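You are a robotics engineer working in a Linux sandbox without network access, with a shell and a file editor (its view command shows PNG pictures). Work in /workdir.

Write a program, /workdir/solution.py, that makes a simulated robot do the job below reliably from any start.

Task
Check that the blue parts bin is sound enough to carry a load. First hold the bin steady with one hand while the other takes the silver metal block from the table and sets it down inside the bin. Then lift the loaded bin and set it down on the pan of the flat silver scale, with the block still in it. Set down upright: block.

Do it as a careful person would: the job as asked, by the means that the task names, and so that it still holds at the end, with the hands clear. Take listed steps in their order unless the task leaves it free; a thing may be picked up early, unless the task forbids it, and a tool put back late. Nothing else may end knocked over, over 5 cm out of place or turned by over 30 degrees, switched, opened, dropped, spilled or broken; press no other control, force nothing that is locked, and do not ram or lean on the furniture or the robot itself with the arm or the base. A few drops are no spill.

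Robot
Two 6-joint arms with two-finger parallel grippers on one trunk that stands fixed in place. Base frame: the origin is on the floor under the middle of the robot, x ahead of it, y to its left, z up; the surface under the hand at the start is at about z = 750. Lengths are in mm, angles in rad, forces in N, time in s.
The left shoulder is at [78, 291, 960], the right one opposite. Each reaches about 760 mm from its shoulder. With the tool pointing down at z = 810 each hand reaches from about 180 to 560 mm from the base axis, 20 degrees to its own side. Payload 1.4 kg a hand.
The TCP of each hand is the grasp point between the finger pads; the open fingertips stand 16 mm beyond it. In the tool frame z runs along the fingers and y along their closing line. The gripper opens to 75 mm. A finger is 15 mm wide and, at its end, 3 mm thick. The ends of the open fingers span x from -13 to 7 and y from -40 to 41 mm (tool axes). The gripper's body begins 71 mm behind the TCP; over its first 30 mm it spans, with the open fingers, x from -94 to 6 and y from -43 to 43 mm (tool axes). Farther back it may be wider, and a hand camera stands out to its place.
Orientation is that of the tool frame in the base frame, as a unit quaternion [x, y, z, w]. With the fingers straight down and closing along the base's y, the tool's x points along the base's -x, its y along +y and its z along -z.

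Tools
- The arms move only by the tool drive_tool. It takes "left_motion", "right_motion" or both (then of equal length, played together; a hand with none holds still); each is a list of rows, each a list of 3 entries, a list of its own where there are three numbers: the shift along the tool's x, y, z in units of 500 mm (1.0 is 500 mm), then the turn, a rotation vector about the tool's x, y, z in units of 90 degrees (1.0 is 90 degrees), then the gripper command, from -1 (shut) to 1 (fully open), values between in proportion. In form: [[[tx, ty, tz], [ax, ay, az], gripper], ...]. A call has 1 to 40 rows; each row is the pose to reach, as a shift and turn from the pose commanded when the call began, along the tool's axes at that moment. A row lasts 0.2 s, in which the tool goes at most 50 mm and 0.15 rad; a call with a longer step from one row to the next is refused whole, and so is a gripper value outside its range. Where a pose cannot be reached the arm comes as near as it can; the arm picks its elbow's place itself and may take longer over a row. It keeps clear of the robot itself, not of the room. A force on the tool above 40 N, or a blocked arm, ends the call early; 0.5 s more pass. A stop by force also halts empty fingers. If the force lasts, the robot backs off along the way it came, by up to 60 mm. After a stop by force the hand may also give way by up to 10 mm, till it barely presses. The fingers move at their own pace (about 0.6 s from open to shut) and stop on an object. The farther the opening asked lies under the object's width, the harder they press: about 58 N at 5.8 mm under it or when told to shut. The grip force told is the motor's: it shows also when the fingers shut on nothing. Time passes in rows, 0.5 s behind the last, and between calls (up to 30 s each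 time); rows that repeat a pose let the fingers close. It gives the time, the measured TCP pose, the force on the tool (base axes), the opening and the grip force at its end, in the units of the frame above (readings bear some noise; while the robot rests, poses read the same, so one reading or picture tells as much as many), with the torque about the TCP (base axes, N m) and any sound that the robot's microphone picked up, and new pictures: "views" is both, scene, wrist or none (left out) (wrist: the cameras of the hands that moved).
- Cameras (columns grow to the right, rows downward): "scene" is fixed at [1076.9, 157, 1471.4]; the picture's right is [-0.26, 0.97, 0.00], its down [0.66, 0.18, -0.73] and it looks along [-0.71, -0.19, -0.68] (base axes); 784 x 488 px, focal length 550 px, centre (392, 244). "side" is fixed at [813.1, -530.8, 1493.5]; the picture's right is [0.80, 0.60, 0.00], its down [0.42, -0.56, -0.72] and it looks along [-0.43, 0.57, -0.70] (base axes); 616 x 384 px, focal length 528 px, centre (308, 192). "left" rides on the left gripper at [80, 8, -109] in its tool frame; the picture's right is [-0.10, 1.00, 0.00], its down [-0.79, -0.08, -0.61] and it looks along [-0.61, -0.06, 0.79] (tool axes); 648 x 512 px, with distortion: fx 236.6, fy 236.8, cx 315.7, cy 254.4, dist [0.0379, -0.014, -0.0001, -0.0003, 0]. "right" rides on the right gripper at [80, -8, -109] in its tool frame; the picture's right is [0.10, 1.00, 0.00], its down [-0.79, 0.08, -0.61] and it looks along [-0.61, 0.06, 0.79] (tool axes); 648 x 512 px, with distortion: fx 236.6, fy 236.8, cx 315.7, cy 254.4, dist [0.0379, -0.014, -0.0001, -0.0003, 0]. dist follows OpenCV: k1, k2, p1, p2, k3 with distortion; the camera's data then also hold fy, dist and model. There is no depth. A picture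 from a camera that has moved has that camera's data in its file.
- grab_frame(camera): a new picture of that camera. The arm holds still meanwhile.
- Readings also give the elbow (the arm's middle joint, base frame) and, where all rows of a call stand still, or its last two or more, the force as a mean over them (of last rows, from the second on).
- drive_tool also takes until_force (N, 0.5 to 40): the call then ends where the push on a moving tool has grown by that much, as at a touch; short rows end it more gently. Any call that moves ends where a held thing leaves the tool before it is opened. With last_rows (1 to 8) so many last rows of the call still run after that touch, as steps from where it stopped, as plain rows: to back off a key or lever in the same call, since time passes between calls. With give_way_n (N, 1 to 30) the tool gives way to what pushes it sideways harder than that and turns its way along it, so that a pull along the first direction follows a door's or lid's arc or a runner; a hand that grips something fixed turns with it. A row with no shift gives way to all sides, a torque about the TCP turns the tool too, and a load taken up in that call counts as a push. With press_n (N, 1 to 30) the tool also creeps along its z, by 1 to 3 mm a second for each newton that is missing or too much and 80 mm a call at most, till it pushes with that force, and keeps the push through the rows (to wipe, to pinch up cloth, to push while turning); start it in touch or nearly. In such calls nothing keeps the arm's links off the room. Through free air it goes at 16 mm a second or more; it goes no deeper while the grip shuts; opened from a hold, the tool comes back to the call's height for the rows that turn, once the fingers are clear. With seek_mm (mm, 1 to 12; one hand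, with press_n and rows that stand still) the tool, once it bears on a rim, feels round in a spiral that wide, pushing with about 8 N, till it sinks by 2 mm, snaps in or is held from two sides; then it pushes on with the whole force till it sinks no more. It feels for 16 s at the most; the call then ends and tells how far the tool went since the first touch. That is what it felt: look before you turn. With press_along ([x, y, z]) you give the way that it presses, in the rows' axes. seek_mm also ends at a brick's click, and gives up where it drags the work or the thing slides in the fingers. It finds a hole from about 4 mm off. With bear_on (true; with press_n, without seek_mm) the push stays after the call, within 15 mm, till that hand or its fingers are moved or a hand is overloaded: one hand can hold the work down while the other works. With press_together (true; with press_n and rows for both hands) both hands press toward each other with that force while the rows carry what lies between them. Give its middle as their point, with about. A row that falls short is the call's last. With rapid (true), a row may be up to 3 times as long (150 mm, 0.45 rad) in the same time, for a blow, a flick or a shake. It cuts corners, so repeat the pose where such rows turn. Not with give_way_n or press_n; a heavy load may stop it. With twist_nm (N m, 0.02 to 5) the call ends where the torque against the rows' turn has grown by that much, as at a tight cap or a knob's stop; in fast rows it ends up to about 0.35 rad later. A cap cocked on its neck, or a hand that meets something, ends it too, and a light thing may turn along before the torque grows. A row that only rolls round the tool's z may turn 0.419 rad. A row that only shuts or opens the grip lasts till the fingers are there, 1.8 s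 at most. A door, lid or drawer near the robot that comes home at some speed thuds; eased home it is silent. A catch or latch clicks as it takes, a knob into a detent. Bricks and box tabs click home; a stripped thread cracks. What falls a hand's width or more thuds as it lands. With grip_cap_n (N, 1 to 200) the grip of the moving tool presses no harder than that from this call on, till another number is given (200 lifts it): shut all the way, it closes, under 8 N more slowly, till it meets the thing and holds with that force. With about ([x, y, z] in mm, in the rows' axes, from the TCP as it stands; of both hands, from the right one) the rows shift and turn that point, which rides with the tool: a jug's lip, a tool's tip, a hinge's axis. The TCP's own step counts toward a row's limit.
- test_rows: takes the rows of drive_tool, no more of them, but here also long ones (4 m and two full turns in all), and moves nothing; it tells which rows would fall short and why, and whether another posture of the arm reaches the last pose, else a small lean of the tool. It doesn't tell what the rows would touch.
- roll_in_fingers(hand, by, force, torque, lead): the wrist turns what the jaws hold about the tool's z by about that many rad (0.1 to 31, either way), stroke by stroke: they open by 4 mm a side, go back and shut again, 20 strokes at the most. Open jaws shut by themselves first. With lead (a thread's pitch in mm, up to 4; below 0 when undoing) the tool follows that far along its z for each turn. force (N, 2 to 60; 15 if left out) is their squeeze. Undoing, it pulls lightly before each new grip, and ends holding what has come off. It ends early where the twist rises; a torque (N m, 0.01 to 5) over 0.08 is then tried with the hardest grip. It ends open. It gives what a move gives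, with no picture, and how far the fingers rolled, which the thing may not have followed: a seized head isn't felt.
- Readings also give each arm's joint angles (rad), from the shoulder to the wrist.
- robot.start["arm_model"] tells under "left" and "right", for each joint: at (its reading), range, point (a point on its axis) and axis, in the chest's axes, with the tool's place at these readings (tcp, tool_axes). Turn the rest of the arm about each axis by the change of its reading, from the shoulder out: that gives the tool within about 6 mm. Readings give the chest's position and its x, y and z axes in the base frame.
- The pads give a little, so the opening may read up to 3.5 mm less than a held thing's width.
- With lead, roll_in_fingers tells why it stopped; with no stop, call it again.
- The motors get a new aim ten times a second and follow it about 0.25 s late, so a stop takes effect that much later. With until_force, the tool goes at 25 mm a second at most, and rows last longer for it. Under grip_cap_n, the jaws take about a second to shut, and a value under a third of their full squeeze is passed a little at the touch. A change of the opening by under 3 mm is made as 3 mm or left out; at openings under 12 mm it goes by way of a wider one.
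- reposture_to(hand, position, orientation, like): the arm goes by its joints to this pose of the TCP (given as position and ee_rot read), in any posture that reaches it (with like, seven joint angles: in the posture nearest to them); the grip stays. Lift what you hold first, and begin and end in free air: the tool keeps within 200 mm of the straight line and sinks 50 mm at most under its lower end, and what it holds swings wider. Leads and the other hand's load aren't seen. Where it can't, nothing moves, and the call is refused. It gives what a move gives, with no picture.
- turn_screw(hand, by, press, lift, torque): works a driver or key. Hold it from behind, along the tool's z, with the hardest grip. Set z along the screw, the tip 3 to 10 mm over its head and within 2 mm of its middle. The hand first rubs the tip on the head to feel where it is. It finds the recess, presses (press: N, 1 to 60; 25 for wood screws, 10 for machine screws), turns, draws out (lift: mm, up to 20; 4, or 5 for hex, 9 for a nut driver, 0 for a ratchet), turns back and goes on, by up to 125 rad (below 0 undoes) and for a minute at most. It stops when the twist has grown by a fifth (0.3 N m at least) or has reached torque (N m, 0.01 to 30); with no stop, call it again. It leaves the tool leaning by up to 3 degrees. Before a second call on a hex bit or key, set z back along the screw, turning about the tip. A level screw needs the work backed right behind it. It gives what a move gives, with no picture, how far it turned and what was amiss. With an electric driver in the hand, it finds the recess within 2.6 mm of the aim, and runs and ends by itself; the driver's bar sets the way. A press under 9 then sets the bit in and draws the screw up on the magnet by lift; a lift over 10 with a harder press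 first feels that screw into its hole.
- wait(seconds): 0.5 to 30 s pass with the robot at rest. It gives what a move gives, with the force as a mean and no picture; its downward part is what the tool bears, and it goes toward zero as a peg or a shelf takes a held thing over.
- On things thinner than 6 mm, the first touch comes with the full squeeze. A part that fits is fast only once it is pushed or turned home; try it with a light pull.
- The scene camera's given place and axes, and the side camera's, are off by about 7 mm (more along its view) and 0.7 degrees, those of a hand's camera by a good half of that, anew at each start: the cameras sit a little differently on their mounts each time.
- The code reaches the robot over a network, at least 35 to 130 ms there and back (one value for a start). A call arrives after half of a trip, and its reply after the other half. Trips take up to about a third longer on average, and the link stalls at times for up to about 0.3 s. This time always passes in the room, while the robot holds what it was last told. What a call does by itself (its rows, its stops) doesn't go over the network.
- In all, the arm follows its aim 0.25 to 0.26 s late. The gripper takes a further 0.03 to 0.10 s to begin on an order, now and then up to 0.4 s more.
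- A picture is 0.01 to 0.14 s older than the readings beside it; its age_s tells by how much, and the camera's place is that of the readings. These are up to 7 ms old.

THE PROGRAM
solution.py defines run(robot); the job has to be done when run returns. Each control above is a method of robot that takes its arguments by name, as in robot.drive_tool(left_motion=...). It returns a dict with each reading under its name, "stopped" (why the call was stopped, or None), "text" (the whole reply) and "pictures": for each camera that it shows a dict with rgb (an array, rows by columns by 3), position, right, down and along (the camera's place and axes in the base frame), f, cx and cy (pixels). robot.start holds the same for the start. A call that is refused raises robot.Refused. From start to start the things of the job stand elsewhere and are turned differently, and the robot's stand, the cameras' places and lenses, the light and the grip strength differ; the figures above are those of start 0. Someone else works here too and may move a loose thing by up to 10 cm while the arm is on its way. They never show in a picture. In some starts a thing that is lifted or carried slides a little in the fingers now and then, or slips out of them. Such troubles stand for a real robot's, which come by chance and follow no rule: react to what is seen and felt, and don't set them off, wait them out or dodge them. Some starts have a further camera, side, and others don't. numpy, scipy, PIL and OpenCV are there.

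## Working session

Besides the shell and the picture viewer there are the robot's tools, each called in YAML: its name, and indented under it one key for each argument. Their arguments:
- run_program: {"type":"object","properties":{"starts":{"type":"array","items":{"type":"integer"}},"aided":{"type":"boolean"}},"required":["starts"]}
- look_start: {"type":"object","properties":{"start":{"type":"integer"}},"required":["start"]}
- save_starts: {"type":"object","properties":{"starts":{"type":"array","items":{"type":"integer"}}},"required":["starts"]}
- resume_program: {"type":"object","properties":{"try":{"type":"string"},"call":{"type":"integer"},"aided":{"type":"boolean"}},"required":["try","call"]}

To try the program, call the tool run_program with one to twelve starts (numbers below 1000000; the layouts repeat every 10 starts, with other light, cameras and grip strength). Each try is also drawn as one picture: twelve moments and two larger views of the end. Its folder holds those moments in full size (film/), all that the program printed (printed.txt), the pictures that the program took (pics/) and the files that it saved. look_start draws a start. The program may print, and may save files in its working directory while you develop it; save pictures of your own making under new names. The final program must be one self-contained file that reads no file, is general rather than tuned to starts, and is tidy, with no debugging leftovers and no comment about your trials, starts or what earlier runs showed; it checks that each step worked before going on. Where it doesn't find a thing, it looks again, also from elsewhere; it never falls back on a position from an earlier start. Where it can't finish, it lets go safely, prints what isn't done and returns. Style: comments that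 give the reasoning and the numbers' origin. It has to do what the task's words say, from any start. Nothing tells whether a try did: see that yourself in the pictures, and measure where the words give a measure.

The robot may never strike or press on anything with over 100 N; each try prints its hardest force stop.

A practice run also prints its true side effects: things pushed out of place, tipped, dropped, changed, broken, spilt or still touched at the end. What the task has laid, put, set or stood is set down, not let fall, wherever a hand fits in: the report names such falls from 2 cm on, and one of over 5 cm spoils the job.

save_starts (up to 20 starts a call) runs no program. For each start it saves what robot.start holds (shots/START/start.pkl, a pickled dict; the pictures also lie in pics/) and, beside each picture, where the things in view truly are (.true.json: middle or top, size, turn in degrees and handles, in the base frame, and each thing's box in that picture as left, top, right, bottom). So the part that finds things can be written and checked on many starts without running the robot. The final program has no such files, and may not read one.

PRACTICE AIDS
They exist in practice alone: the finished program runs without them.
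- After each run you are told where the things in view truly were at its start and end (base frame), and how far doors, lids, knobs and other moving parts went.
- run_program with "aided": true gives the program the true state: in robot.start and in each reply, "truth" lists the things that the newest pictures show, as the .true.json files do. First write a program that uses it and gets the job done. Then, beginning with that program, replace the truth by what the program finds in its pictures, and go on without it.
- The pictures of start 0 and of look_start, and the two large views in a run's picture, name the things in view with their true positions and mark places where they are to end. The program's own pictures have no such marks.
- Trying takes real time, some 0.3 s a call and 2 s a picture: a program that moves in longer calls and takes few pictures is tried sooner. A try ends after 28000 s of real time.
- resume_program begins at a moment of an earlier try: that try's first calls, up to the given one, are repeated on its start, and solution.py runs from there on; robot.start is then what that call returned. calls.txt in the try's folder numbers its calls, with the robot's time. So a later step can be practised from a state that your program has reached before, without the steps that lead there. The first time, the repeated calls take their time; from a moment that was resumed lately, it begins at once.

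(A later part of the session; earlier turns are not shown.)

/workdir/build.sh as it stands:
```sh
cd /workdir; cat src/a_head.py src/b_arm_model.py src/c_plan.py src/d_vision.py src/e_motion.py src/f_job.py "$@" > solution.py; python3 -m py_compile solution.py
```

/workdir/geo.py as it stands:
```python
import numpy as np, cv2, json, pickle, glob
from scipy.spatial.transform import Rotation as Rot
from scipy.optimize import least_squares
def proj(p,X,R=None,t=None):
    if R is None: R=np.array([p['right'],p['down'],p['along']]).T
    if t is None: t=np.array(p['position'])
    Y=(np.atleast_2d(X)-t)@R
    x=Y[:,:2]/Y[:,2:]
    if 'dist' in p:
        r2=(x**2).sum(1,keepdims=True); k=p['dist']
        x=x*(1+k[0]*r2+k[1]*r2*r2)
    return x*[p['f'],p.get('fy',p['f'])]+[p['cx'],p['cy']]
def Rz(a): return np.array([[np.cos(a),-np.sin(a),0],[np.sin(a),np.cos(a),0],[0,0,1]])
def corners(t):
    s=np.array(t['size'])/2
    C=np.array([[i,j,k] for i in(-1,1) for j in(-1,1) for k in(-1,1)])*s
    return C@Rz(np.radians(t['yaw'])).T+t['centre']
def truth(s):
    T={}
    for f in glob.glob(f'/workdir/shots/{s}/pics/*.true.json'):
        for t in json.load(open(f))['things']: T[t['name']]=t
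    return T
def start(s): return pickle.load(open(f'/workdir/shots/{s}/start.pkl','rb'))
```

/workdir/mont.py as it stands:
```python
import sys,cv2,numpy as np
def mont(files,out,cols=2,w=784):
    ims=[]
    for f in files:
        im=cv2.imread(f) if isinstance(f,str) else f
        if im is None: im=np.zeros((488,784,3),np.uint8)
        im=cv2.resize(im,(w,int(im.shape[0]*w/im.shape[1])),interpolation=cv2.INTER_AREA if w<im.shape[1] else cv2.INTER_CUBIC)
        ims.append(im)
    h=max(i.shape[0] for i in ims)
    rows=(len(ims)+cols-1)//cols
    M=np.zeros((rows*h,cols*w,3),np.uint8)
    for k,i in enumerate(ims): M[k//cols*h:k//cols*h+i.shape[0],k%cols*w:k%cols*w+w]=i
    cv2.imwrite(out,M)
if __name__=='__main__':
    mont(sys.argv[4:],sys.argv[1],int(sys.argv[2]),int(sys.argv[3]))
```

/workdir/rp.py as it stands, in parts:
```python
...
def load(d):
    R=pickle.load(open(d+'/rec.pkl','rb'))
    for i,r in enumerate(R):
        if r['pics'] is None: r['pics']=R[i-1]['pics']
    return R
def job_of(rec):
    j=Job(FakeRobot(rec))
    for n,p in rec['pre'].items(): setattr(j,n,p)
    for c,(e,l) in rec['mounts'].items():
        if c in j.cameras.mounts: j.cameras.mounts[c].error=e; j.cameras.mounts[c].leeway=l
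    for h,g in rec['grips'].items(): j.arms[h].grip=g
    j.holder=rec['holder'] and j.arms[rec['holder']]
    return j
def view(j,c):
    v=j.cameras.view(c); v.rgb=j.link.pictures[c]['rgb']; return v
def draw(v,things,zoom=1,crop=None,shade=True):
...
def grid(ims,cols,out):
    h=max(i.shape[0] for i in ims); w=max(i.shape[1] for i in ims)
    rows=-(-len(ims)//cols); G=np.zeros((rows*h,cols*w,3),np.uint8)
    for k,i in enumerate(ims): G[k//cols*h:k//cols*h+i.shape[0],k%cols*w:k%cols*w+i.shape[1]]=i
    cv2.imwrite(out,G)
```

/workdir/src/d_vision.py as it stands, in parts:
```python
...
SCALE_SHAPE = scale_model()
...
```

```bash
cd /workdir; cat src/e_motion.py src/f_job.py
```

```text
# ---------------------------------------------------------------- arms and cameras

ROW_TIME, MAX_ROWS = 0.2, 40  # from the description of drive_tool, as are the units below
SHIFT_UNIT, TURN_UNIT = 500.0, np.pi / 2
FREE, CAREFUL, GENTLE = 200.0, 110.0, 55.0  # top speeds in mm/s
RADIAN = 330.0                              # a turn of 1 rad counts as this many mm
# How far off a camera may be, from the robot's description; each match of it with the others narrows that.
HAND_LEEWAY, FIXED_LEEWAY, LEAST_LEEWAY = spread(9, 3 * DEG), spread(6, 0.6 * DEG), spread(1.5, 0.15 * DEG)


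class Link:
    """The robot, with its latest readings and the pictures taken since."""

    def __init__(self, robot):
        self.robot = robot
        self.reply = robot.start
        self.pictures = dict(robot.start["pictures"])

    def drive(self, hand, rows):
        try:
            self.reply = self.robot.drive_tool(**{hand + "_motion": rows}, views="none")
        except self.robot.Refused as refusal:
            raise Trouble(f"the {hand} arm refused a move: {refusal}")
        self.pictures = {}

    def picture(self, camera):
        if camera not in self.pictures:
            self.pictures[camera] = self.robot.grab_frame(camera=camera)["pictures"][camera]
        return self.pictures[camera]


class Arm:
    """One arm. Three poses matter: the commanded one (aim), the one read, and the true one.

    The joints are soft, so a load pulls the read pose centimetres off the aim. The true
    pose is a few degrees and mm off the read one; the hand's camera tells by how much.
    """

    def __init__(self, link, hand):
        self.link, self.hand = link, hand
        self.aim = self.read
        self.error, self.leeway = np.zeros(6), HAND_LEEWAY
        self.asked_opening = FULL_OPENING
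        self.grip = None     # the tool's pose in the frame of what it grips
        self.origin = None   # where that thing stood, as long as it is off the ground

    @property
    def read(self):
        reply = self.link.reply
        return np.array(reply[self.hand + "_position"]), Rotation.from_quat(reply[self.hand + "_ee_rot"]).as_matrix()

    @property
    def pose(self):
        return corrected(self.read, self.error, self.read[0])

    @property
    def held_pose(self):
        return compose(self.pose, inverse(self.grip))

    @property
    def opening(self):
        return self.link.reply[self.hand + "_opening"]

    @property
    def has_lost_it(self):
        return self.grip is not None and self.opening < 1  # empty fingers read 0, on the bin's wall about 3

    def balls(self):
        return balls_at(self.hand, self.pose, self.opening)

    def drive(self, aim, speed, rest=1):
        """Take the aim along a straight line, easing in and out, and rest there for some rows."""
        length, angle = gap(self.aim, aim)
        length = max(length, RADIAN * angle)
        self.leeway = np.minimum(self.leeway + HAND_LEEWAY * length / 400, HAND_LEEWAY)  # the error changes with posture
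        count = int(np.pi / 2 * length / (speed * ROW_TIME)) + 1
        shares = np.r_[(1 - np.cos(np.pi * np.arange(1, count + 1) / count)) / 2, np.ones(rest)]
        way, fingers = list(zip(*between(self.aim, aim, shares))), 2 * self.asked_opening / FULL_OPENING - 1
        for first in range(0, len(way), MAX_ROWS):
            part = way[first:first + MAX_ROWS]
            steps = [compose(inverse(self.aim), pose) for pose in part]
            self.link.drive(self.hand, [[(shift / SHIFT_UNIT).tolist(), (turn_vector(axes) / TURN_UNIT).tolist(), fingers]
                                        for shift, axes in steps])
            stopped = self.link.reply["stopped"]
            self.aim = self.read if stopped else part[-1]  # a stop puts the aim back to where the tool got
            if self.has_lost_it:
                raise Trouble(f"it slipped out of the {self.hand} hand")
            if stopped:
                raise Trouble(f"the {self.hand} arm stopped: {stopped}")

    def move(self, goal, speed, lead=False):
        """Go to a true pose; with lead, the aim stays as far ahead of the tool as it is now."""
        aim = goal[0] - self.error[:3], turn(-self.error[3:]) @ goal[1]
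        if lead:
            aim = aim[0] + self.aim[0] - self.read[0], self.aim[1] @ self.read[1].T @ aim[1]
        self.drive(aim, speed)

    def settle(self, goal, within, tries=3):
        """Lead the aim by what is still missing, till the tool is within (mm, rad) of a true pose."""
        for _ in range(tries):
            if np.all(np.less(gap(self.pose, goal), within)):
                return
            self.move(goal, GENTLE, lead=True)

    def set_opening(self, opening):
        self.asked_opening = opening
        self.drive(self.aim, GENTLE, rest=4)  # the fingers take up to 0.4 s to begin and 0.6 s to shut


class Cameras:
    """Makes views of the latest pictures, and keeps what is learnt about the cameras' errors."""

    def __init__(self, link, arms):
        self.link, self.arms = link, arms
        self.fixed = [camera for camera in link.pictures if camera not in arms]
        self.mounts = {camera: SimpleNamespace(error=np.zeros(6), leeway=FIXED_LEEWAY) for camera in self.fixed} | arms

    def view(self, camera):
        mount = self.mounts[camera]
        view = View(camera, self.link.picture(camera), mount.error, mount.leeway, mount.read[0] if camera in self.arms else None)
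        for arm in self.arms.values():
            centres, radii = arm.balls()
            view.hide(centres, radii + (7 if arm is mount else 15))  # a hand's own place in its picture is better known
        return view

    def views(self, *arms):
        """The views of the fixed cameras and of these hands."""
        return [self.view(camera) for camera in self.fixed + [arm.hand for arm in arms]]

    def adopt(self, sighting):
        for view in sighting.views:
            mount = self.mounts[view.camera]
            mount.error, mount.leeway = view.error, np.maximum(mount.leeway / 2, LEAST_LEEWAY)
        return sighting.pose


# ---------------------------------------------------------------- the job

ROUNDS = 30        # an untroubled job takes three
MOVED_REACH = 130  # someone may move a thing by 100 mm
FALL_REACH = 240   # and a dropped block may tumble about as far before that
LAID = np.zeros(3), turn([np.pi / 2, 0, 0])  # the block's frame within that of the lying shape
# Where a hand goes to look for a thing that is not found; its camera sees 250 mm around each.
SWEEP = [np.array([x, y, TABLE_Z]) for x, y in ((450, 0), (620, 150), (330, -250), (330, 250), (600, -220))]


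class Job:
    """Works in rounds: look where everything is, then do the next step that this calls for."""

    def __init__(self, robot):
        self.link = Link(robot)
        self.arms = {hand: Arm(self.link, hand) for hand in OTHER}
        self.cameras = Cameras(self.link, self.arms)
        self.bin = self.block = self.scale = None  # their poses as last known
        self.home = None       # where the bin last stood on the table
        self.holder = None     # the arm that has the bin by its wall
        self.loaded = False    # whether the block was set down in the bin and still stands there
        self.top_known = True  # whether the block's +z is surely its top; not so after a fall

    @property
    def free_arms(self):
        return [arm for arm in self.arms.values() if arm is not self.holder]

    def room(self, arm, block=False):
        return Room(self.bin, self.block if block else None, self.arms[OTHER[arm.hand]].balls())

    # ---- what is the case

    def inside_bin(self, places):
        return box_distance(to_local(self.bin, places)[..., :2], 0, BIN_FOOT - BLOCK[0] / 2) < 0

    def block_stands_in_bin(self):
        return is_upright(self.block) and self.inside_bin(self.block[0])

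    def share_over_scale(self):
        """The share of the bin's foot that is over the scale."""
        x, y = combinations(np.linspace(-1, 1, 9), np.linspace(-1, 1, 13))
        foot = to_local(self.scale, to_world(self.bin, np.c_[x, y, 0 * x] * np.r_[BIN_FOOT, 0]))
        return (box_distance(foot[:, :2], 0, SCALE - SCALE_CORNER) < SCALE_CORNER).mean()

    def bin_on_pan(self):
        """Whether the bin's middle is well within the pan, and its foot off the tare button."""
        off = np.abs(to_local(self.scale, self.bin[0]) - PAN)
        return off[:2].max() < 50 and tare_clearance(self.scale, self.bin[0][None], self.bin[1][None])[0] > 2

    def update_bin(self, pose):
        """The bin has been moved to this pose; a block in it went along."""
        if self.inside_bin(self.block[0]):
            self.block = compose(pose, compose(inverse(self.bin), self.block))
        self.bin = pose

    def rested(self, on_scale):
        """The bin's pose, were it to stand level on the scale or on the table."""
        return standing(*self.bin[0][:2], yaw_of(self.bin), TABLE_Z + SCALE_HEIGHT * on_scale)

    # ---- looking

    def see_bin(self, arms):
        """Find the resting bin: near where it was, else anywhere. With an end hidden it looks the same both ways round."""
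        views, found = self.cameras.views(*arms), NOTHING
        if self.bin is not None:
            found = locate(BIN_SHAPE, views, self.bin, MOVED_REACH, 10, np.arange(-90, 90, 7.5))
        if found.score < 0.5:
            found = best_of([found, locate(BIN_SHAPE, views, standing(480, 0, 0), 400, 10, np.arange(0, 360, 7.5))])
        return found

    def see_scale(self, arms):
        """Find the scale. Under the bin it would seem to wander, so it counts as moved only once wood shows in its place."""
        views = [view.behind(self.bin, TABLE_Z + SCALE_HEIGHT) for view in self.cameras.views(*arms)]
        if self.scale is None:
            found = locate(SCALE_SHAPE, views, standing(560, 0, 0), 400, 10, np.arange(0, 180, 5))
        elif scale_uncovered(views[:len(self.cameras.fixed)], self.scale) > 0.03:
            found = locate(SCALE_SHAPE, views, self.scale, MOVED_REACH, 10, np.arange(0, 180, 5))
        else:
            return Sighting(np.inf, self.scale, [])
        return found._replace(pose=display_first(found.views, found.pose)) if found.score else found

    def see_block(self, arms, as_it_was=False):
        """Find the block: as it was and near there, or else standing or lying, in the bin or on the table."""
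        views = self.cameras.views(*arms)
        last = self.block or standing(400, -60, 0)
        reach = 400 if self.block is None else MOVED_REACH if as_it_was else FALL_REACH
        ways = [(is_lying(last), self.inside_bin(last[0]))] if as_it_was else itertools.product((False, True), repeat=2)
        long_way = last[1][:, 2 if is_lying(last) else 1]
        yaw = np.arctan2(-long_way[0], long_way[1])

        def on_table(places):
            reachable = np.min([np.linalg.norm(places - swivel, axis=1) for swivel in SWIVEL.values()], axis=0) < 700
            return reachable & (box_distance(to_local(self.bin, places)[:, :2], 0, BIN_FOOT) > 5)

        def attempt(lying, in_bin):
            shape, half, turns = (LYING_SHAPE, BLOCK[0], 18) if lying else (BLOCK_SHAPE, BLOCK[2], 9)
            ground = self.bin[0][2] + BIN_FLOOR if in_bin else TABLE_Z
            middle = self.bin[0] if in_bin and not as_it_was else last[0]
            found = locate(shape, [view.behind(self.bin, ground + 2 * half) for view in views],
                           standing(*middle[:2], yaw, ground + half), min(reach, MOVED_REACH) if in_bin else reach,
                           6, 10 * np.arange(turns), self.inside_bin if in_bin else on_table)
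            return found._replace(pose=same_way(compose(found.pose, LAID) if lying else found.pose, last)) if found.score else found

        return best_of(attempt(*way) for way in ways)

    def look_at(self, arm, target, side):
        """Bring this hand's camera to see target from that side, if there is a way."""
        room = self.room(arm, block=True)
        for _, pose in plan_view(arm.hand, target, side, room):
            if plan_route(arm.hand, arm.pose, pose, room, FULL_OPENING):
                self.travel(arm, pose)
                return True
        return False

    def seek(self, name, see, sure):
        """Look for a thing till its score is sure, if need be with each free hand from several places."""
        last = getattr(self, name)
        targets = SWEEP if last is None else [at_height(last, TABLE_Z + BLOCK[2])[0]] + SWEEP
        found, looker = see(self.free_arms), None
        for target, arm in itertools.product(targets, self.free_arms):
            if found.score >= sure:
                break
            self.park(looker)
            looker = arm
            if self.look_at(arm, target, UP):
                found = see(self.free_arms)
        if found.score < sure:
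            raise Trouble(f"the {name} is not to be seen")
        setattr(self, name, self.cameras.adopt(found))
        self.park(looker)
        return found

    def find_top(self, found):
        """After a fall the block's ends look alike but for its label: look at face after face till that shows."""
        unread = [k for k, face in enumerate(long_faces(self.block)) if face[1][2, 1] > -0.5]
        looks = [(k, arm) for k in unread for arm in self.free_arms]
        while True:
            for view, k in itertools.product(found.views, list(unread)):
                score = read_face(view, long_faces(found.pose)[k])
                if score is not None and abs(score) > 0.55:  # a label scores over 0.8, a bare face under 0.25
                    self.block = self.block if score > 0 else (self.block[0], self.block[1] @ END_OVER_END)
                    self.top_known = True
                    return
                if score is not None and k in unread:
                    unread.remove(k)
            looks = [look for look in looks if look[0] in unread]
            if not looks:
                # The label may be underneath: then the block is stood up the likelier way, and read again.
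                self.top_known = not is_lying(self.block)
                return
            k, arm = looks.pop(0)
            place, axes = long_faces(self.block)[k]
            if self.look_at(arm, place, (axes[:, 1] + UP) / np.linalg.norm(axes[:, 1] + UP)):
                found = self.see_block([arm], as_it_was=True)
                self.park(arm)

    def survey(self):
        """Look where the three things are. Tells whether the bin stands level."""
        self.seek("bin", self.see_bin, 0.55)
        self.seek("scale", self.see_scale, 0.7)
        if self.share_over_scale() > 0.02:  # it may stand on the scale, or lean on its edge
            guesses = [self.rested(on_scale) for on_scale in (True, False)]
            self.bin = follow(BIN_SHAPE, self.cameras.views(*self.free_arms), guesses, spread(12, 5 * DEG)).pose or self.bin
            if lean_of(self.bin) > 3.5 * DEG and self.block is not None:  # 18 mm under one end tip it by 4.6 degrees
                return False
        self.bin = self.rested(self.share_over_scale() > 0.4)
        before = self.block
        found = self.seek("block", self.see_block, 0.6)
        if abs(self.block[1][:, 2] @ (UP if before is None else before[1][:, 2])) < 0.8:
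            self.top_known = False
        if not self.top_known:
            self.find_top(found)
        self.loaded = self.loaded and self.block_stands_in_bin()
        return True

    def watch_block(self, arm):
        """See how the block sits in the fingers: it may have turned about the pads, or slid down."""
        view = self.cameras.view(arm.hand)
        view.leeway = spread(0.01, 1e-4)  # only the block's place in the hand is in question
        guesses = [shifted(compose(arm.pose, compose((np.zeros(3), turn([0, angle * DEG, 0])), inverse(arm.grip))), -drop * UP)
                   for drop in (0, 10) for angle in (0, -12, 12)]
        found = follow(BLOCK_SHAPE, [view], guesses, spread(5, 5 * DEG))
        if found.score > 0.45:
            arm.grip = compose(inverse(found.pose), arm.pose)

    def watch_bin(self):
        """See how the carried bin hangs: the hand bends under it, and the wall may turn between the pads."""
        arm = self.holder
        guesses = [compose(arm.pose, compose((np.zeros(3), turn([0, angle * DEG, 0])), inverse(arm.grip))) for angle in (0, -12, 12)]
        found = follow(BIN_SHAPE, self.cameras.views(*self.free_arms), guesses, spread(12, 5 * DEG))
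        if found.score > 0.45:
            arm.grip = compose(inverse(found.pose), arm.pose)
        self.update_bin(arm.held_pose)

    # ---- small steps

    def travel(self, arm, goal):
        route = plan_route(arm.hand, arm.pose, goal, self.room(arm, block=True), arm.asked_opening)
        if route is None:
            raise Trouble(f"the {arm.hand} hand has no free way")
        for pose in route:
            arm.move(pose, FREE)

    def park(self, arm):
        if arm is not None and np.any(np.greater(gap(arm.pose, PARK[arm.hand]), (40, 10 * DEG))):
            arm.asked_opening = FULL_OPENING
            self.travel(arm, PARK[arm.hand])

    def take(self, arm, name, grip, opening, widths, see):
        """Grip the bin or the block. The hand looks twice on its way down, and goes by what its own camera sees."""
        middle, rises = (BIN_HEIGHT / 2 * UP, (130, WALL_RISE)) if name == "bin" else (0, (130, 55))
        thing, arm.asked_opening, seen = getattr(self, name), opening, False
        if name == "block" and self.inside_bin(thing[0]):
            rises = (190, 130)  # still over the rim
        for rise in rises:
            look = plan_look(arm.hand, compose(thing, grip), thing[0] + middle, rise, self.room(arm, block=name == "bin"), opening)
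            if rise == rises[0]:
                self.travel(arm, look)
            else:
                arm.move(look, CAREFUL)
            found, before = see([arm]), thing
            if not found.score:
                raise Trouble(f"the {name} is out of sight")
            seen = seen or any(view.camera == arm.hand for view in found.views)
            thing = self.cameras.adopt(found)
            setattr(self, name, thing)
            if np.any(np.greater(gap(thing, before), (30, 12 * DEG))):
                raise Trouble(f"the {name} is not where it was")
            look = compose(thing, compose(inverse(before), look))
        if not seen:
            raise Trouble(f"the {arm.hand} hand does not see the {name}")
        tool = compose(thing, grip)
        if gap(arm.pose, look)[0] > 8:
            arm.move(look, GENTLE)
        arm.move(tool, GENTLE)
        arm.settle(tool, (4, 2 * DEG), tries=2)
        if gap(arm.pose, tool)[0] > 12:
            raise Trouble(f"something keeps the {arm.hand} hand from the {name}")
        grip = compose(inverse(thing), arm.pose)
        arm.set_opening(0)
        if not widths[0] < arm.opening < widths[1]:
            arm.set_opening(opening)
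            raise Trouble(f"the {arm.hand} hand did not get hold of the {name}")
        arm.grip = grip

    def bring(self, arm, pose, speed, within=(6, 2 * DEG)):
        """Take the held thing to a pose, making up for the arm's sag."""
        arm.move(compose(pose, arm.grip), speed, lead=True)
        arm.settle(compose(pose, arm.grip), within)

    def set_down(self, arm, pose):
        """Lower the held thing from just over a pose till it rests there."""
        arm.move(compose(pose, arm.grip), GENTLE / 2, lead=True)
        # Now the lead that bore the weight is given up. The aim ends 10 mm too low, more than
        # the height can be wrong by; so soft an arm presses with a few newtons then.
        arm.move(compose(shifted(pose, -10 * UP), arm.grip), GENTLE)
        arm.origin = None
        if arm is self.holder:
            self.update_bin(pose)
        else:
            self.block = pose

    def let_go(self, arm):
        """Open the fingers if they are on something, rise till they are over the bin's rim, and park."""
        arm.grip = None
        if arm is self.holder:
            self.holder = None
        if arm.asked_opening == 0 and arm.opening > 1:
            arm.set_opening(WALL_OPENING if arm.opening < BLOCK[0] else LOOSE_OPENING)
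        clear = (TABLE_Z if self.bin is None else self.bin[0][2]) + BIN_HEIGHT - WALL_DEPTH + WALL_RISE
        if arm.pose[0][2] < clear:
            arm.move(at_height(arm.pose, clear), CAREFUL)
        self.park(arm)

    # ---- large steps

    def hold_bin(self, hand, grip):
        arm = self.arms[hand]
        self.park(self.arms[OTHER[hand]])
        self.take(arm, "bin", grip, WALL_OPENING, (1.5, 5.5), self.see_bin)
        self.holder = arm
        # Shutting may have drawn the bin to the fingers by some mm.
        self.bin = self.cameras.adopt(self.see_bin(self.free_arms)) or self.bin
        arm.grip = compose(inverse(self.bin), arm.pose)

    def hold_for_carrying(self):
        """Keep the grip on the bin if it reaches the pan, else take one that does."""
        arm = self.holder
        if arm is not None and np.isfinite(plan_goal(arm.hand, arm.grip, self.bin, self.scale)[0]):
            return
        if arm is not None:
            self.let_go(arm)
        cost, hand, grip, carry = min(plan_carries(self.bin, self.block, self.scale),
                                      key=lambda option: option[0] + option[3], default=(np.inf,) * 4)
        if not np.isfinite(carry):
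            raise Trouble("no grip carries the bin to the pan")
        self.hold_bin(hand, grip)

    def move_block(self, arm, hold, spot):
        """Take the block by this hold and set it down at spot."""
        self.take(arm, "block", hold, BLOCK_OPENING, (32, 40), lambda arms: self.see_block(arms, as_it_was=True))
        arm.origin = self.block
        for pose in block_way(self.block, spot, self.bin):
            self.bring(arm, pose, CAREFUL)
            self.watch_block(arm)
        tool = compose(spot, arm.grip)
        if np.min(self.room(arm).check_lift(arm.hand, tool[0][None], tool[1][None], LOOSE_OPENING, 60)) < 0:
            raise Trouble("the block has slid too far in the fingers")
        if self.holder is not None and self.holder.has_lost_it:
            raise Trouble("the bin is no longer held")
        self.bring(arm, shifted(spot, 14 * UP), CAREFUL, (6, 1.5 * DEG))
        self.set_down(arm, spot)
        self.loaded = self.block_stands_in_bin()
        self.let_go(arm)

    def load_block(self):
        """The next step towards a block that stands in the bin."""
        if self.holder is None:
            _, hand, grip = plan_hold(self.bin, self.block, self.scale)
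            if hand is not None:
                self.hold_bin(hand, grip)
        if self.holder is not None:
            arm, = self.free_arms
            _, hold, spot = plan_loading(arm.hand, self.block, self.bin, self.holder.grip, self.room(arm))
            if hold is not None:
                return self.move_block(arm, hold, spot)
        if self.block_stands_in_bin():  # it fell there, and no hand fits in to set it down anew
            self.loaded = True
            return
        if self.holder is not None and plan_hold(self.bin, self.block, self.scale)[0] < DETOUR_COST:
            return self.let_go(self.holder)
        # The block is not upright, or no hand can load it from where it is: it goes to a roomy place first.
        bare = on_bare_table(self.cameras.views(*self.free_arms), self.block)
        (_, hold, spot), arm = min(((plan_clearing(arm.hand, self.block, self.bin, self.room(arm), bare), arm)
                                    for arm in self.free_arms), key=lambda option: option[0][0])
        if hold is not None:
            self.move_block(arm, hold, spot)
        elif self.holder is not None:
            self.let_go(self.holder)
        else:
            raise Trouble("no hand gets at the block")

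    def pan_goal(self):
        """Where the held bin is to go; the scale is looked at again, as it may have been moved."""
        found = self.see_scale(self.free_arms)
        if found.score < 0.7:
            raise Trouble("the scale is not where it was")
        self.scale = found.pose
        cost, goal = plan_goal(self.holder.hand, self.holder.grip, self.bin, self.scale)
        if not np.isfinite(cost):
            raise Trouble("the pan is out of reach by this grip")
        return goal

    def carry_bin(self, goal_of):
        """Lift the bin, carry it level and set it down at goal_of(), which is asked anew on the way."""
        self.hold_for_carrying()
        arm, height = self.holder, TABLE_Z + CARRY_HEIGHT
        arm.origin, here = self.bin, at_height(self.rested(False), height)
        # In steps: each adds what the last fell short by, so the bin hardly tips as its weight comes on.
        for z in np.linspace(self.bin[0][2], height, 4)[1:]:
            self.bring(arm, at_height(here, z), GENTLE, (12, 3 * DEG))
        for leg in range(12):
            self.watch_bin()
            goal = goal_of()
            distance, angle = gap(here, at_height(goal, height))
            if distance < 12 and angle < 8 * DEG:
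                break
            if gap(self.bin, here)[1] > 4 * DEG:
                self.bring(arm, here, GENTLE, (8, 2 * DEG))
            here = plan_leg(arm.hand, arm.grip, here, at_height(goal, height), straight=leg == 0)
            self.bring(arm, here, CAREFUL)
        for rise in (CARRY_HEIGHT - SCALE_HEIGHT - 10, 14, 14):
            self.bring(arm, shifted(goal, rise * UP), GENTLE, (4, 1.2 * DEG))
            self.watch_bin()
            if np.all(np.less(gap(self.bin, shifted(goal, 14 * UP)), (8, 2.5 * DEG))):
                break
        self.set_down(arm, goal)
        self.let_go(arm)

    def step(self):
        """Do what is due next. Tells whether the job was found done."""
        level, on_table = self.survey(), self.share_over_scale() <= 0.02
        if on_table:
            self.home = self.bin
        if self.loaded and level and self.bin_on_pan() and self.holder is None:
            return True
        if self.loaded:
            self.carry_bin(self.pan_goal)
        elif not on_table and self.home is not None:  # on the scale only one hand would reach it
            self.carry_bin(lambda: self.home)
        else:
            self.load_block()
        return False

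    # ---- after a trouble

    def note_slip(self, arm):
        """What slipped out is to be looked for under the hand."""
        if arm is self.holder:
            self.update_bin(arm.held_pose)
            self.update_bin(self.rested(self.share_over_scale() > 0.4))
        else:
            self.block, self.top_known, self.loaded = arm.held_pose, False, False
        arm.grip = arm.origin = None

    def put_back(self, arm):
        origin, height = arm.origin, TABLE_Z + (CARRY_HEIGHT if arm is self.holder else BLOCK_RISE + BLOCK[2])
        for pose in (at_height(arm.held_pose, height), at_height(origin, height), shifted(origin, 14 * UP)):
            self.bring(arm, pose, GENTLE)
        self.set_down(arm, origin)

    def regroup(self, keep_hold):
        """Put back what is still in the air and clear the hands; one that only steadies the bin may stay."""
        for _ in range(3):
            try:
                for arm in sorted(self.arms.values(), key=lambda arm: arm is self.holder):
                    if arm.has_lost_it:
                        self.note_slip(arm)
                    if arm.origin is not None:
                        self.put_back(arm)
                    elif keep_hold and arm is self.holder and arm.grip is not None:
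                        continue
                    self.let_go(arm)
                    arm.error, arm.leeway = np.zeros(6), HAND_LEEWAY  # a false match may have spoilt them
                return
            except Trouble as trouble:
                print(f"While clearing the hands: {trouble}.")

    def finish(self):
        """Tells whether the job got done."""
        for _ in range(ROUNDS):
            try:
                if self.step():
                    return True
            except Trouble as trouble:
                print(f"Trouble: {trouble}.")
                self.regroup(keep_hold=True)
        self.regroup(keep_hold=False)
        return False


def run(robot):
    job = Job(robot)
    if job.finish():
        print("Done: the bin stands on the scale's pan with the block upright in it.")
    elif job.loaded:
        print("Not done: the block stands in the bin, but the bin is not on the scale's pan.")
    else:
        print("Not done: the block does not stand in the bin, and the loaded bin is not on the scale's pan.")
```

```bash
cd /workdir; cat rp.py; cat t12.py; cat t5.py; ls runs
```

```text
# offline replay helpers
import time,sys,pickle,glob
exec(''.join(open(f'/workdir/src/{n}.py').read() for n in('a_head','b_arm_model','c_plan','d_vision','e_motion','f_job')))
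from mont import mont
np.set_printoptions(precision=1,suppress=True,linewidth=200)
class FakeRobot:
    def __init__(s,rec):
        s.pics={c:{**p,'rgb':cv2.imdecode(p['rgb'],1)} for c,p in rec['pics'].items()}
        s.start={**rec['reply'],'pictures':s.pics}
    def grab_frame(s,camera): raise KeyError(camera)
def load(d):
    R=pickle.load(open(d+'/rec.pkl','rb'))
    for i,r in enumerate(R):
        if r['pics'] is None: r['pics']=R[i-1]['pics']
    return R
def job_of(rec):
    j=Job(FakeRobot(rec))
    for n,p in rec['pre'].items(): setattr(j,n,p)
    for c,(e,l) in rec['mounts'].items():
        if c in j.cameras.mounts: j.cameras.mounts[c].error=e; j.cameras.mounts[c].leeway=l
    for h,g in rec['grips'].items(): j.arms[h].grip=g
    j.holder=rec['holder'] and j.arms[rec['holder']]
    return j
def view(j,c):
    v=j.cameras.view(c); v.rgb=j.link.pictures[c]['rgb']; return v
def draw(v,things,zoom=1,crop=None,shade=True):
    im=np.ascontiguousarray(v.rgb[...,::-1]).copy()
    if shade: im[~v.open]=im[~v.open]*[1,.6,1]
    im=cv2.resize(im,None,fx=zoom,fy=zoom,interpolation=cv2.INTER_CUBIC)
    for shape,pose in things:
        l,a,f,w=find_edges(v,shape,pose,3)
        for q,ww in zip(v.project(to_world(pose,l)),w):
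            cv2.circle(im,tuple(np.round((q+.5)*zoom-.5).astype(int).tolist()),1,(0,255,0) if ww>.5 else (0,0,255),-1)
    if crop is not None:
        c=np.clip(v.project(crop[0]),crop[1],v.size-crop[1]); a=((c-crop[1])*zoom).astype(int); n=int(2*crop[1]*zoom)
        im=im[a[1]:a[1]+n,a[0]:a[0]+n]
    return im
def tc(rec,name):
    t=rec['truth'][{'bin':'blue parts bin','block':'short test block','scale':'parts scale pan'}[name]]
    return np.array(t.get('centre',t.get('top')),float)
def P(p,mid=0): return 'None' if p is None else f"({' '.join('%d'%round(v) for v in to_world(p,mid*UP))} y{np.degrees(yaw_of(p)):.0f} t{np.degrees(lean_of(p)):.0f})"
def grid(ims,cols,out):
    h=max(i.shape[0] for i in ims); w=max(i.shape[1] for i in ims)
    rows=-(-len(ims)//cols); G=np.zeros((rows*h,cols*w,3),np.uint8)
    for k,i in enumerate(ims): G[k//cols*h:k//cols*h+i.shape[0],k%cols*w:k%cols*w+i.shape[1]]=i
    cv2.imwrite(out,G)
from rp import *
import sys
from multiprocessing import Pool
def one(d):
    out=[]
    R=load(d)
    for r in R:
        if r['name']=='see_bin' and r['n']<(30 if d.endswith(('t7','t15')) else 999):
            j=job_of(r); t=time.time()
            f=j.see_bin([j.arms[h] for h in r['args'][0]])
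            T=r['truth']['blue parts bin']; e=to_world(f.pose,62.5*UP)-T['centre'] if f.score else 0
            dy=(np.degrees(yaw_of(f.pose))-T['yaw']+180)%360-180 if f.score else 0
            out.append(f"{d[-7:]} {r['n']} {f.score:.2f} e{np.round(e).astype(int).tolist()} y{dy:.0f} "+' '.join(v.camera[:2]+(str(np.r_[v.error[:3],np.degrees(v.error[3:])].round().astype(int).tolist()).replace(' ','') if v.camera in OTHER else '') for v in f.views)+f" /{len(r['args'][0])} {time.time()-t:.1f}s")
    return out
if __name__=='__main__':
    with Pool(2) as p:
        for o in p.map(one,sys.argv[1:]): print('\n'.join(o))
from dev import *
from multiprocessing import Pool
cv2.setNumThreads(1)
def err(P,Q,per): return (999,0) if P is None else (np.linalg.norm((P[0]-Q[0])[:2]), (np.degrees(yaw_of(P)-yaw_of(Q))+per/2)%per-per/2)
def one(a):
    s,cams=a; r=start(s); B,K,S=poses(truth(s)); V=[mkview(r,c) for c in cams if c in r['pictures']]; t=time.time()
    b=locate(BIN_SHAPE,V,standing(480,0,0),300,10,np.arange(0,360,7.5))
    V=[next((w for w in b.views if w.camera==v.camera),v) for v in V]
    c=locate(SCALE_SHAPE,[v.behind(b.pose,768) for v in V],standing(600,50,0),300,10,np.arange(0,180,5))
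    sp=c.pose and display_first(c.views,c.pose)
    k=locate(BLOCK_SHAPE,[v.behind(b.pose,825) for v in V],standing(380,-80,0,787.5),330,6,np.arange(0,90,10))
    return s,[(*err(p,T,per),x.score,''.join(v.camera[:2]+' ' for v in x.views)) for p,T,per,x in((b.pose,B,360,b),(sp,S,360,c),(k.pose,K,90,k))],time.time()-t
for cams in(('scene','left','right'),('scene','side','left','right')):
    R=Pool(2).map(one,[(s,cams) for s in range(40)])
    print(cams,'time',np.mean([r[2] for r in R]))
    for k,n in enumerate(('bin','scale','block')):
        print(n,'score min/10/50',np.percentile([r[1][k][2] for r in R],[0,10,50]).round(2).tolist(),'err 50/90',np.percentile([r[1][k][0] for r in R],[50,90]),np.percentile([abs(r[1][k][1]) for r in R],[50,90]))
        for s,o,t in R:
            if o[k][0]>20 or abs(o[k][1])>5: print('  ',s,np.round(o[k][:2]),round(o[k][2],2),o[k][3])
002_start0
003_start0
003_start2
004_start1
004_start10
004_start3
004_start4
004_start5
004_start6
004_start8
004_start9
006_start0
006_start2
007_start11
007_start12
007_start13
007_start14
007_start15
007_start16
007_start18
007_start19
007_start20
007_start7
```

```bash
cd /workdir; cut -c1-200 runs/007_start16/log.txt; ls runs/007_start16 runs/007_start16/film; cat dev.py
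```

```text
0 0s see_bin 2.11 (470 9 813 y35 t0) [467 5 812 y36 t0] sc si le[0,2,1,-1,-2,-2] ri[0,-2,-1,-1,-1,2]
0 0s see_scale 1.84 (682 144 768 y-135 t0) [677 143 768 y-135 t0] sc si le
0 0s see_block 1.90 (270 -97 787 y14 t0) [269 -102 787 y-166 t0] sc si le[2,1,2,-1,-2,-2] ri[1,0,1,-2,-1,1]
5 14s see_bin 1.98 (470 7 812 y35 t0) [467 5 812 y36 t0] sc si le[0,4,-2,-1,-2,-2]
9 18s see_bin 1.72 (469 8 812 y35 t0) [467 5 812 y36 t0] sc si le[-1,-1,1,0,-2,-1]
12 26s take bin left open 2.9 grip [ 72.3  19.2 100.8] 58
15 26s see_bin 1.73 (472 9 812 y35 t0) [469 5 813 y35 t1] sc si ri[-3,-2,0,-2,0,1]
19 31s see_block 1.04 (269 -97 787 y13 t0) [269 -102 787 y-166 t0] si ri[2,-1,1,-2,-2,0]
23 34s see_block 0.53 (267 -97 788 y13 t0) [269 -102 787 y-166 t0] ri[3,-1,1,-1,-2,0]
26 40s take block right open 35.6 grip [ 0.6 -0.4 22.3] 25
29 44s watch_block 0.73 (266 -97 934 y12 t4) [267 -100 932 y-166 t3] grip [ 1.5  0.8 24.3] 20
31 52s watch_block 0.69 (486 -30 934 y-70 t4) [481 -30 932 y112 t2] grip [ 0.7  2.6 30.6] 17
34 59s set_down (487 -34 792 y-70 t0) held (489 -33 793 y-70 t1) F [-1.6, -1.7, 3.8]
40 68s see_bin 1.77 (471 8 812 y35 t0) [469 5 813 y35 t0] sc si ri[-3,-3,-2,-1,0,1]
40 68s see_scale inf (682 144 768 y-135 t0) [677 143 768 y-135 t0] 
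40 68s see_block 1.00 (487 -34 792 y-72 t0) [485 -37 792 y110 t0] sc si
49 79s watch_bin 0.86 (471 9 854 y35 t2) [470 4 855 y36 t2] blk [486 -37 834 y110 t2]
49 79s see_scale inf (682 144 768 y-135 t0) [677 143 768 y-135 t0] 
55 84s watch_bin 0.81 (525 41 858 y34 t4) [522 37 859 y35 t4] blk [537 -4 835 y109 t4]
55 84s see_scale inf (682 144 768 y-135 t0) [677 143 768 y-135 t0] 
62 94s watch_bin 0.87 (586 74 863 y67 t1) [583 69 863 y67 t1] blk [620 42 842 y142 t1]
62 94s see_scale inf (682 144 768 y-135 t0) [690 161 768 y-126 t0] 
67 100s watch_bin 0.84 (632 105 855 y100 t1) [629 101 855 y100 t1] blk [674 99 833 y175 t1]
67 100s see_scale inf (682 144 768 y-135 t0) [690 161 768 y-126 t0] 
72 106s watch_bin 0.80 (690 141 854 y138 t1) [687 137 853 y139 t1] blk [724 163 831 y-147 t1]
72 106s see_scale inf (682 144 768 y-135 t0) [690 161 768 y-126 t0] 
76 108s watch_bin 0.81 (688 140 851 y138 t0) [685 136 851 y139 t1] blk [722 162 829 y-147 t1]
78 114s set_down (686 140 768 y138 t0) held (685 142 765 y138 t1) F [-4.4, 2.9, 0.9]
85 123s see_bin 2.34 (687 139 831 y139 t0) [683 136 830 y139 t0] sc si le[-6,4,2,0,-4,-1] ri[-3,-4,-2,-2,-1,1]
85 123s see_scale inf (682 144 768 y-135 t0) [690 161 768 y-126 t0] 
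85 123s see_block 0.94 (725 170 810 y33 t0) [721 162 809 y-147 t0] sc si
## Done: the bin stands on the scale's pan with the block upright in it.
runs/007_start16:
calls.txt
film
film.png
log.txt
pics
printed.txt
rec.pkl
solution.py

runs/007_start16/film:
00_0s.png
01_18s.png
02_26s.png
03_34s.png
04_57s.png
05_68s.png
06_79s.png
07_85s.png
08_100s.png
09_107s.png
10_116s.png
11_124s.png
import time,sys,pickle,glob
exec(''.join(open(f'/workdir/src/{n}.py').read() for n in('a_head','b_arm_model','c_plan','d_vision')))
from geo import truth,start
from mont import mont
np.set_printoptions(precision=1,suppress=True,linewidth=200)
def poses(T):
    b=T['blue parts bin']; k=T['short test block']; p=T['parts scale pan']
    sc=standing(*p['top'][:2],p['yaw']*DEG); sc=shifted(sc,-sc[1]@[0,17.5,0])
    return standing(*b['centre'][:2],b['yaw']*DEG),standing(*k['centre'][:2],k['yaw']*DEG,787.5),sc
def readp(r,h): return np.array(r[h+'_position']),Rotation.from_quat(r[h+'_ee_rot']).as_matrix()
def mkview(r,c):
    p=r['pictures'][c]
    v=View(c,p,np.zeros(6),spread(8,3*DEG),readp(r,c)[0]) if c in OTHER else View(c,p,np.zeros(6),spread(6,.6*DEG))
    for h in OTHER:
        ce,ra=balls_at(h,readp(r,h),r[h+'_opening']); v.hide(ce,ra+(7 if h==c else 15))
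    v.rgb=p['rgb']; v.name=c
    return v
def draw(v,things,zoom=1,crop=None,cover=None,shade=True):
    im=np.ascontiguousarray(v.rgb[...,::-1]).copy()
    if shade: im[~v.open]=im[~v.open]*[1,.6,1]
    im=cv2.resize(im,None,fx=zoom,fy=zoom,interpolation=cv2.INTER_CUBIC)
    for shape,pose in things:
        l,a,f,w=find_edges(v,shape,pose,3)
        for q,ww in zip(v.project(to_world(pose,l)),w):
            cv2.circle(im,tuple(np.round((q+.5)*zoom-.5).astype(int).tolist()),1,(0,255,0) if ww>.5 else (0,0,255),-1)
    if crop is not None:
        c=np.clip(v.project(crop[0]),crop[1],v.size-crop[1]); a=((c-crop[1])*zoom).astype(int); n=int(2*crop[1]*zoom)
        im=im[a[1]:a[1]+n,a[0]:a[0]+n]
    return im
FIX=spread(1e-3,1e-6); FLAT=np.array([30,30,1e-3,1e-6,1e-6,.3])
def logs(pat='runs/004_*'):
    for d in sorted(glob.glob(pat)):
        T={}
        for tag,h,r in pickle.load(open(d+'/log.pkl','rb')):
            for t in r.get('truth',[]): T[t['name']]=t
            if r['pictures'] and h+'_position' in r: yield d[-7:],tag,h,r,dict(T)
```

View /workdir/start0/pics/000_scene.png

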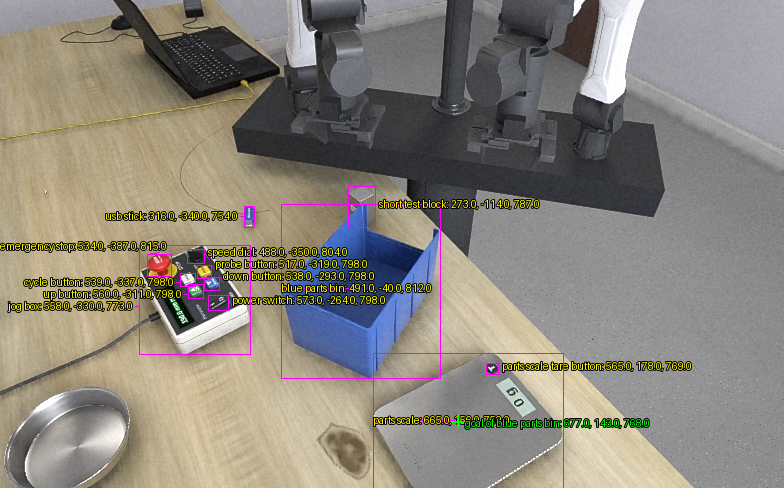

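```bash
cd /workdir; sed -n 48,70p runs/007_start16/calls.txt | cut -c1-260; cat > t13.py <<'E'
from rp import *
R=load('runs/007_start16'); ims=[]
for r in R:
    if r['name']=='see_scale' and r['n'] in (55,62):
        j=job_of(r)
        for c in ('scene','side'):
            v=view(j,c); ims.append(draw(v,[(SCALE_SHAPE,j.scale)],2,(j.scale[0]+[-60,-40,30],130),shade=False))
grid(ims,2,'v/a.png')
E
python3 t13.py
```

```text
48 79.4 s grab_frame
49 79.6 s grab_frame
50 81.8 s drive_tool
51 83.2 s drive_tool
52 84.5 s drive_tool
53 84.6 s grab_frame
54 84.7 s grab_frame
55 84.9 s grab_frame
56 88.9 s drive_tool
57 91.3 s drive_tool
58 93.1 s drive_tool
59 94.3 s drive_tool
60 94.5 s grab_frame
61 94.6 s grab_frame
62 94.9 s grab_frame
63 98.8 s drive_tool
64 100.1 s drive_tool
65 100.2 s grab_frame
66 100.3 s grab_frame
67 100.5 s grab_frame
68 104.9 s drive_tool
69 106.5 s drive_tool
70 106.6 s grab_frame
```

View /workdir/v/a.png

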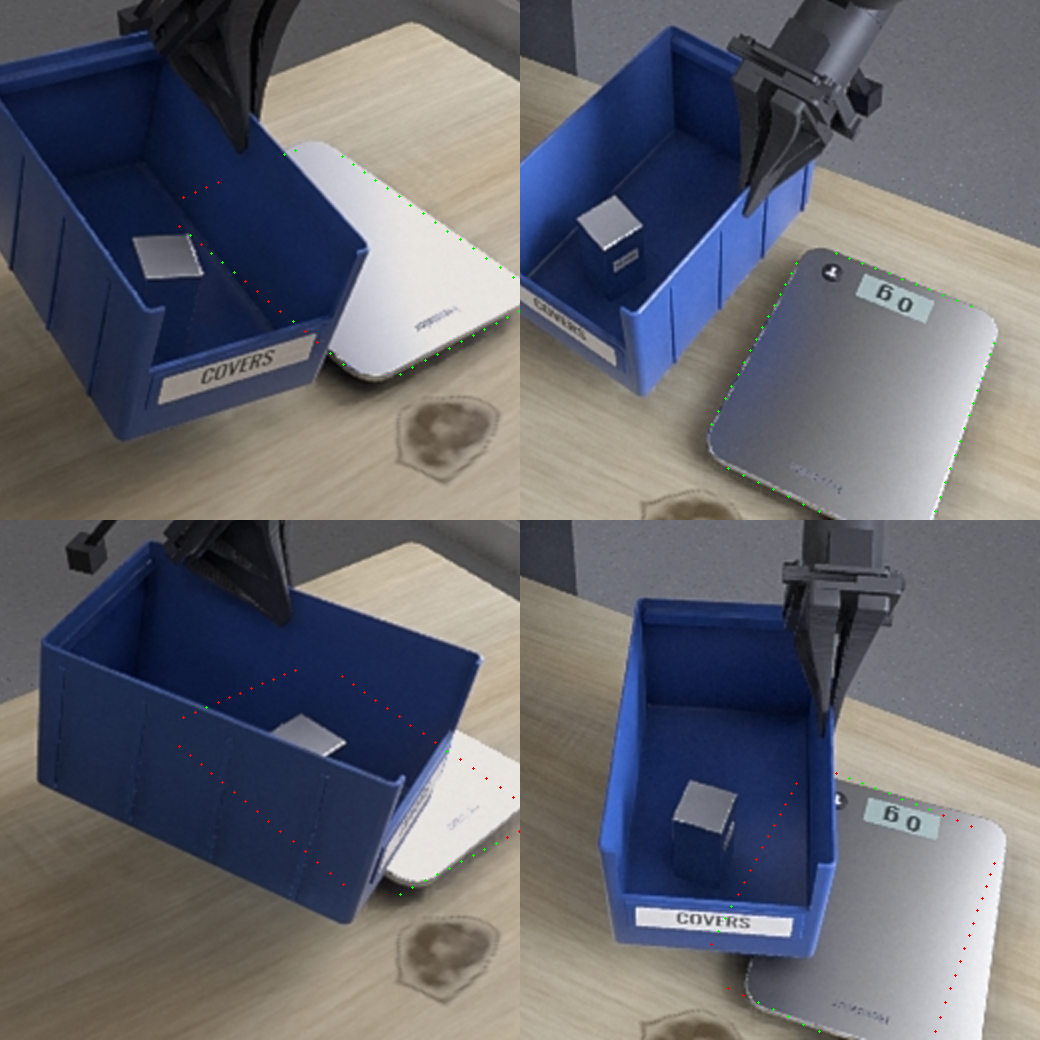

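```bash
cd /workdir; sh build.sh devwrap.py; echo ok
```

```text
ok
```

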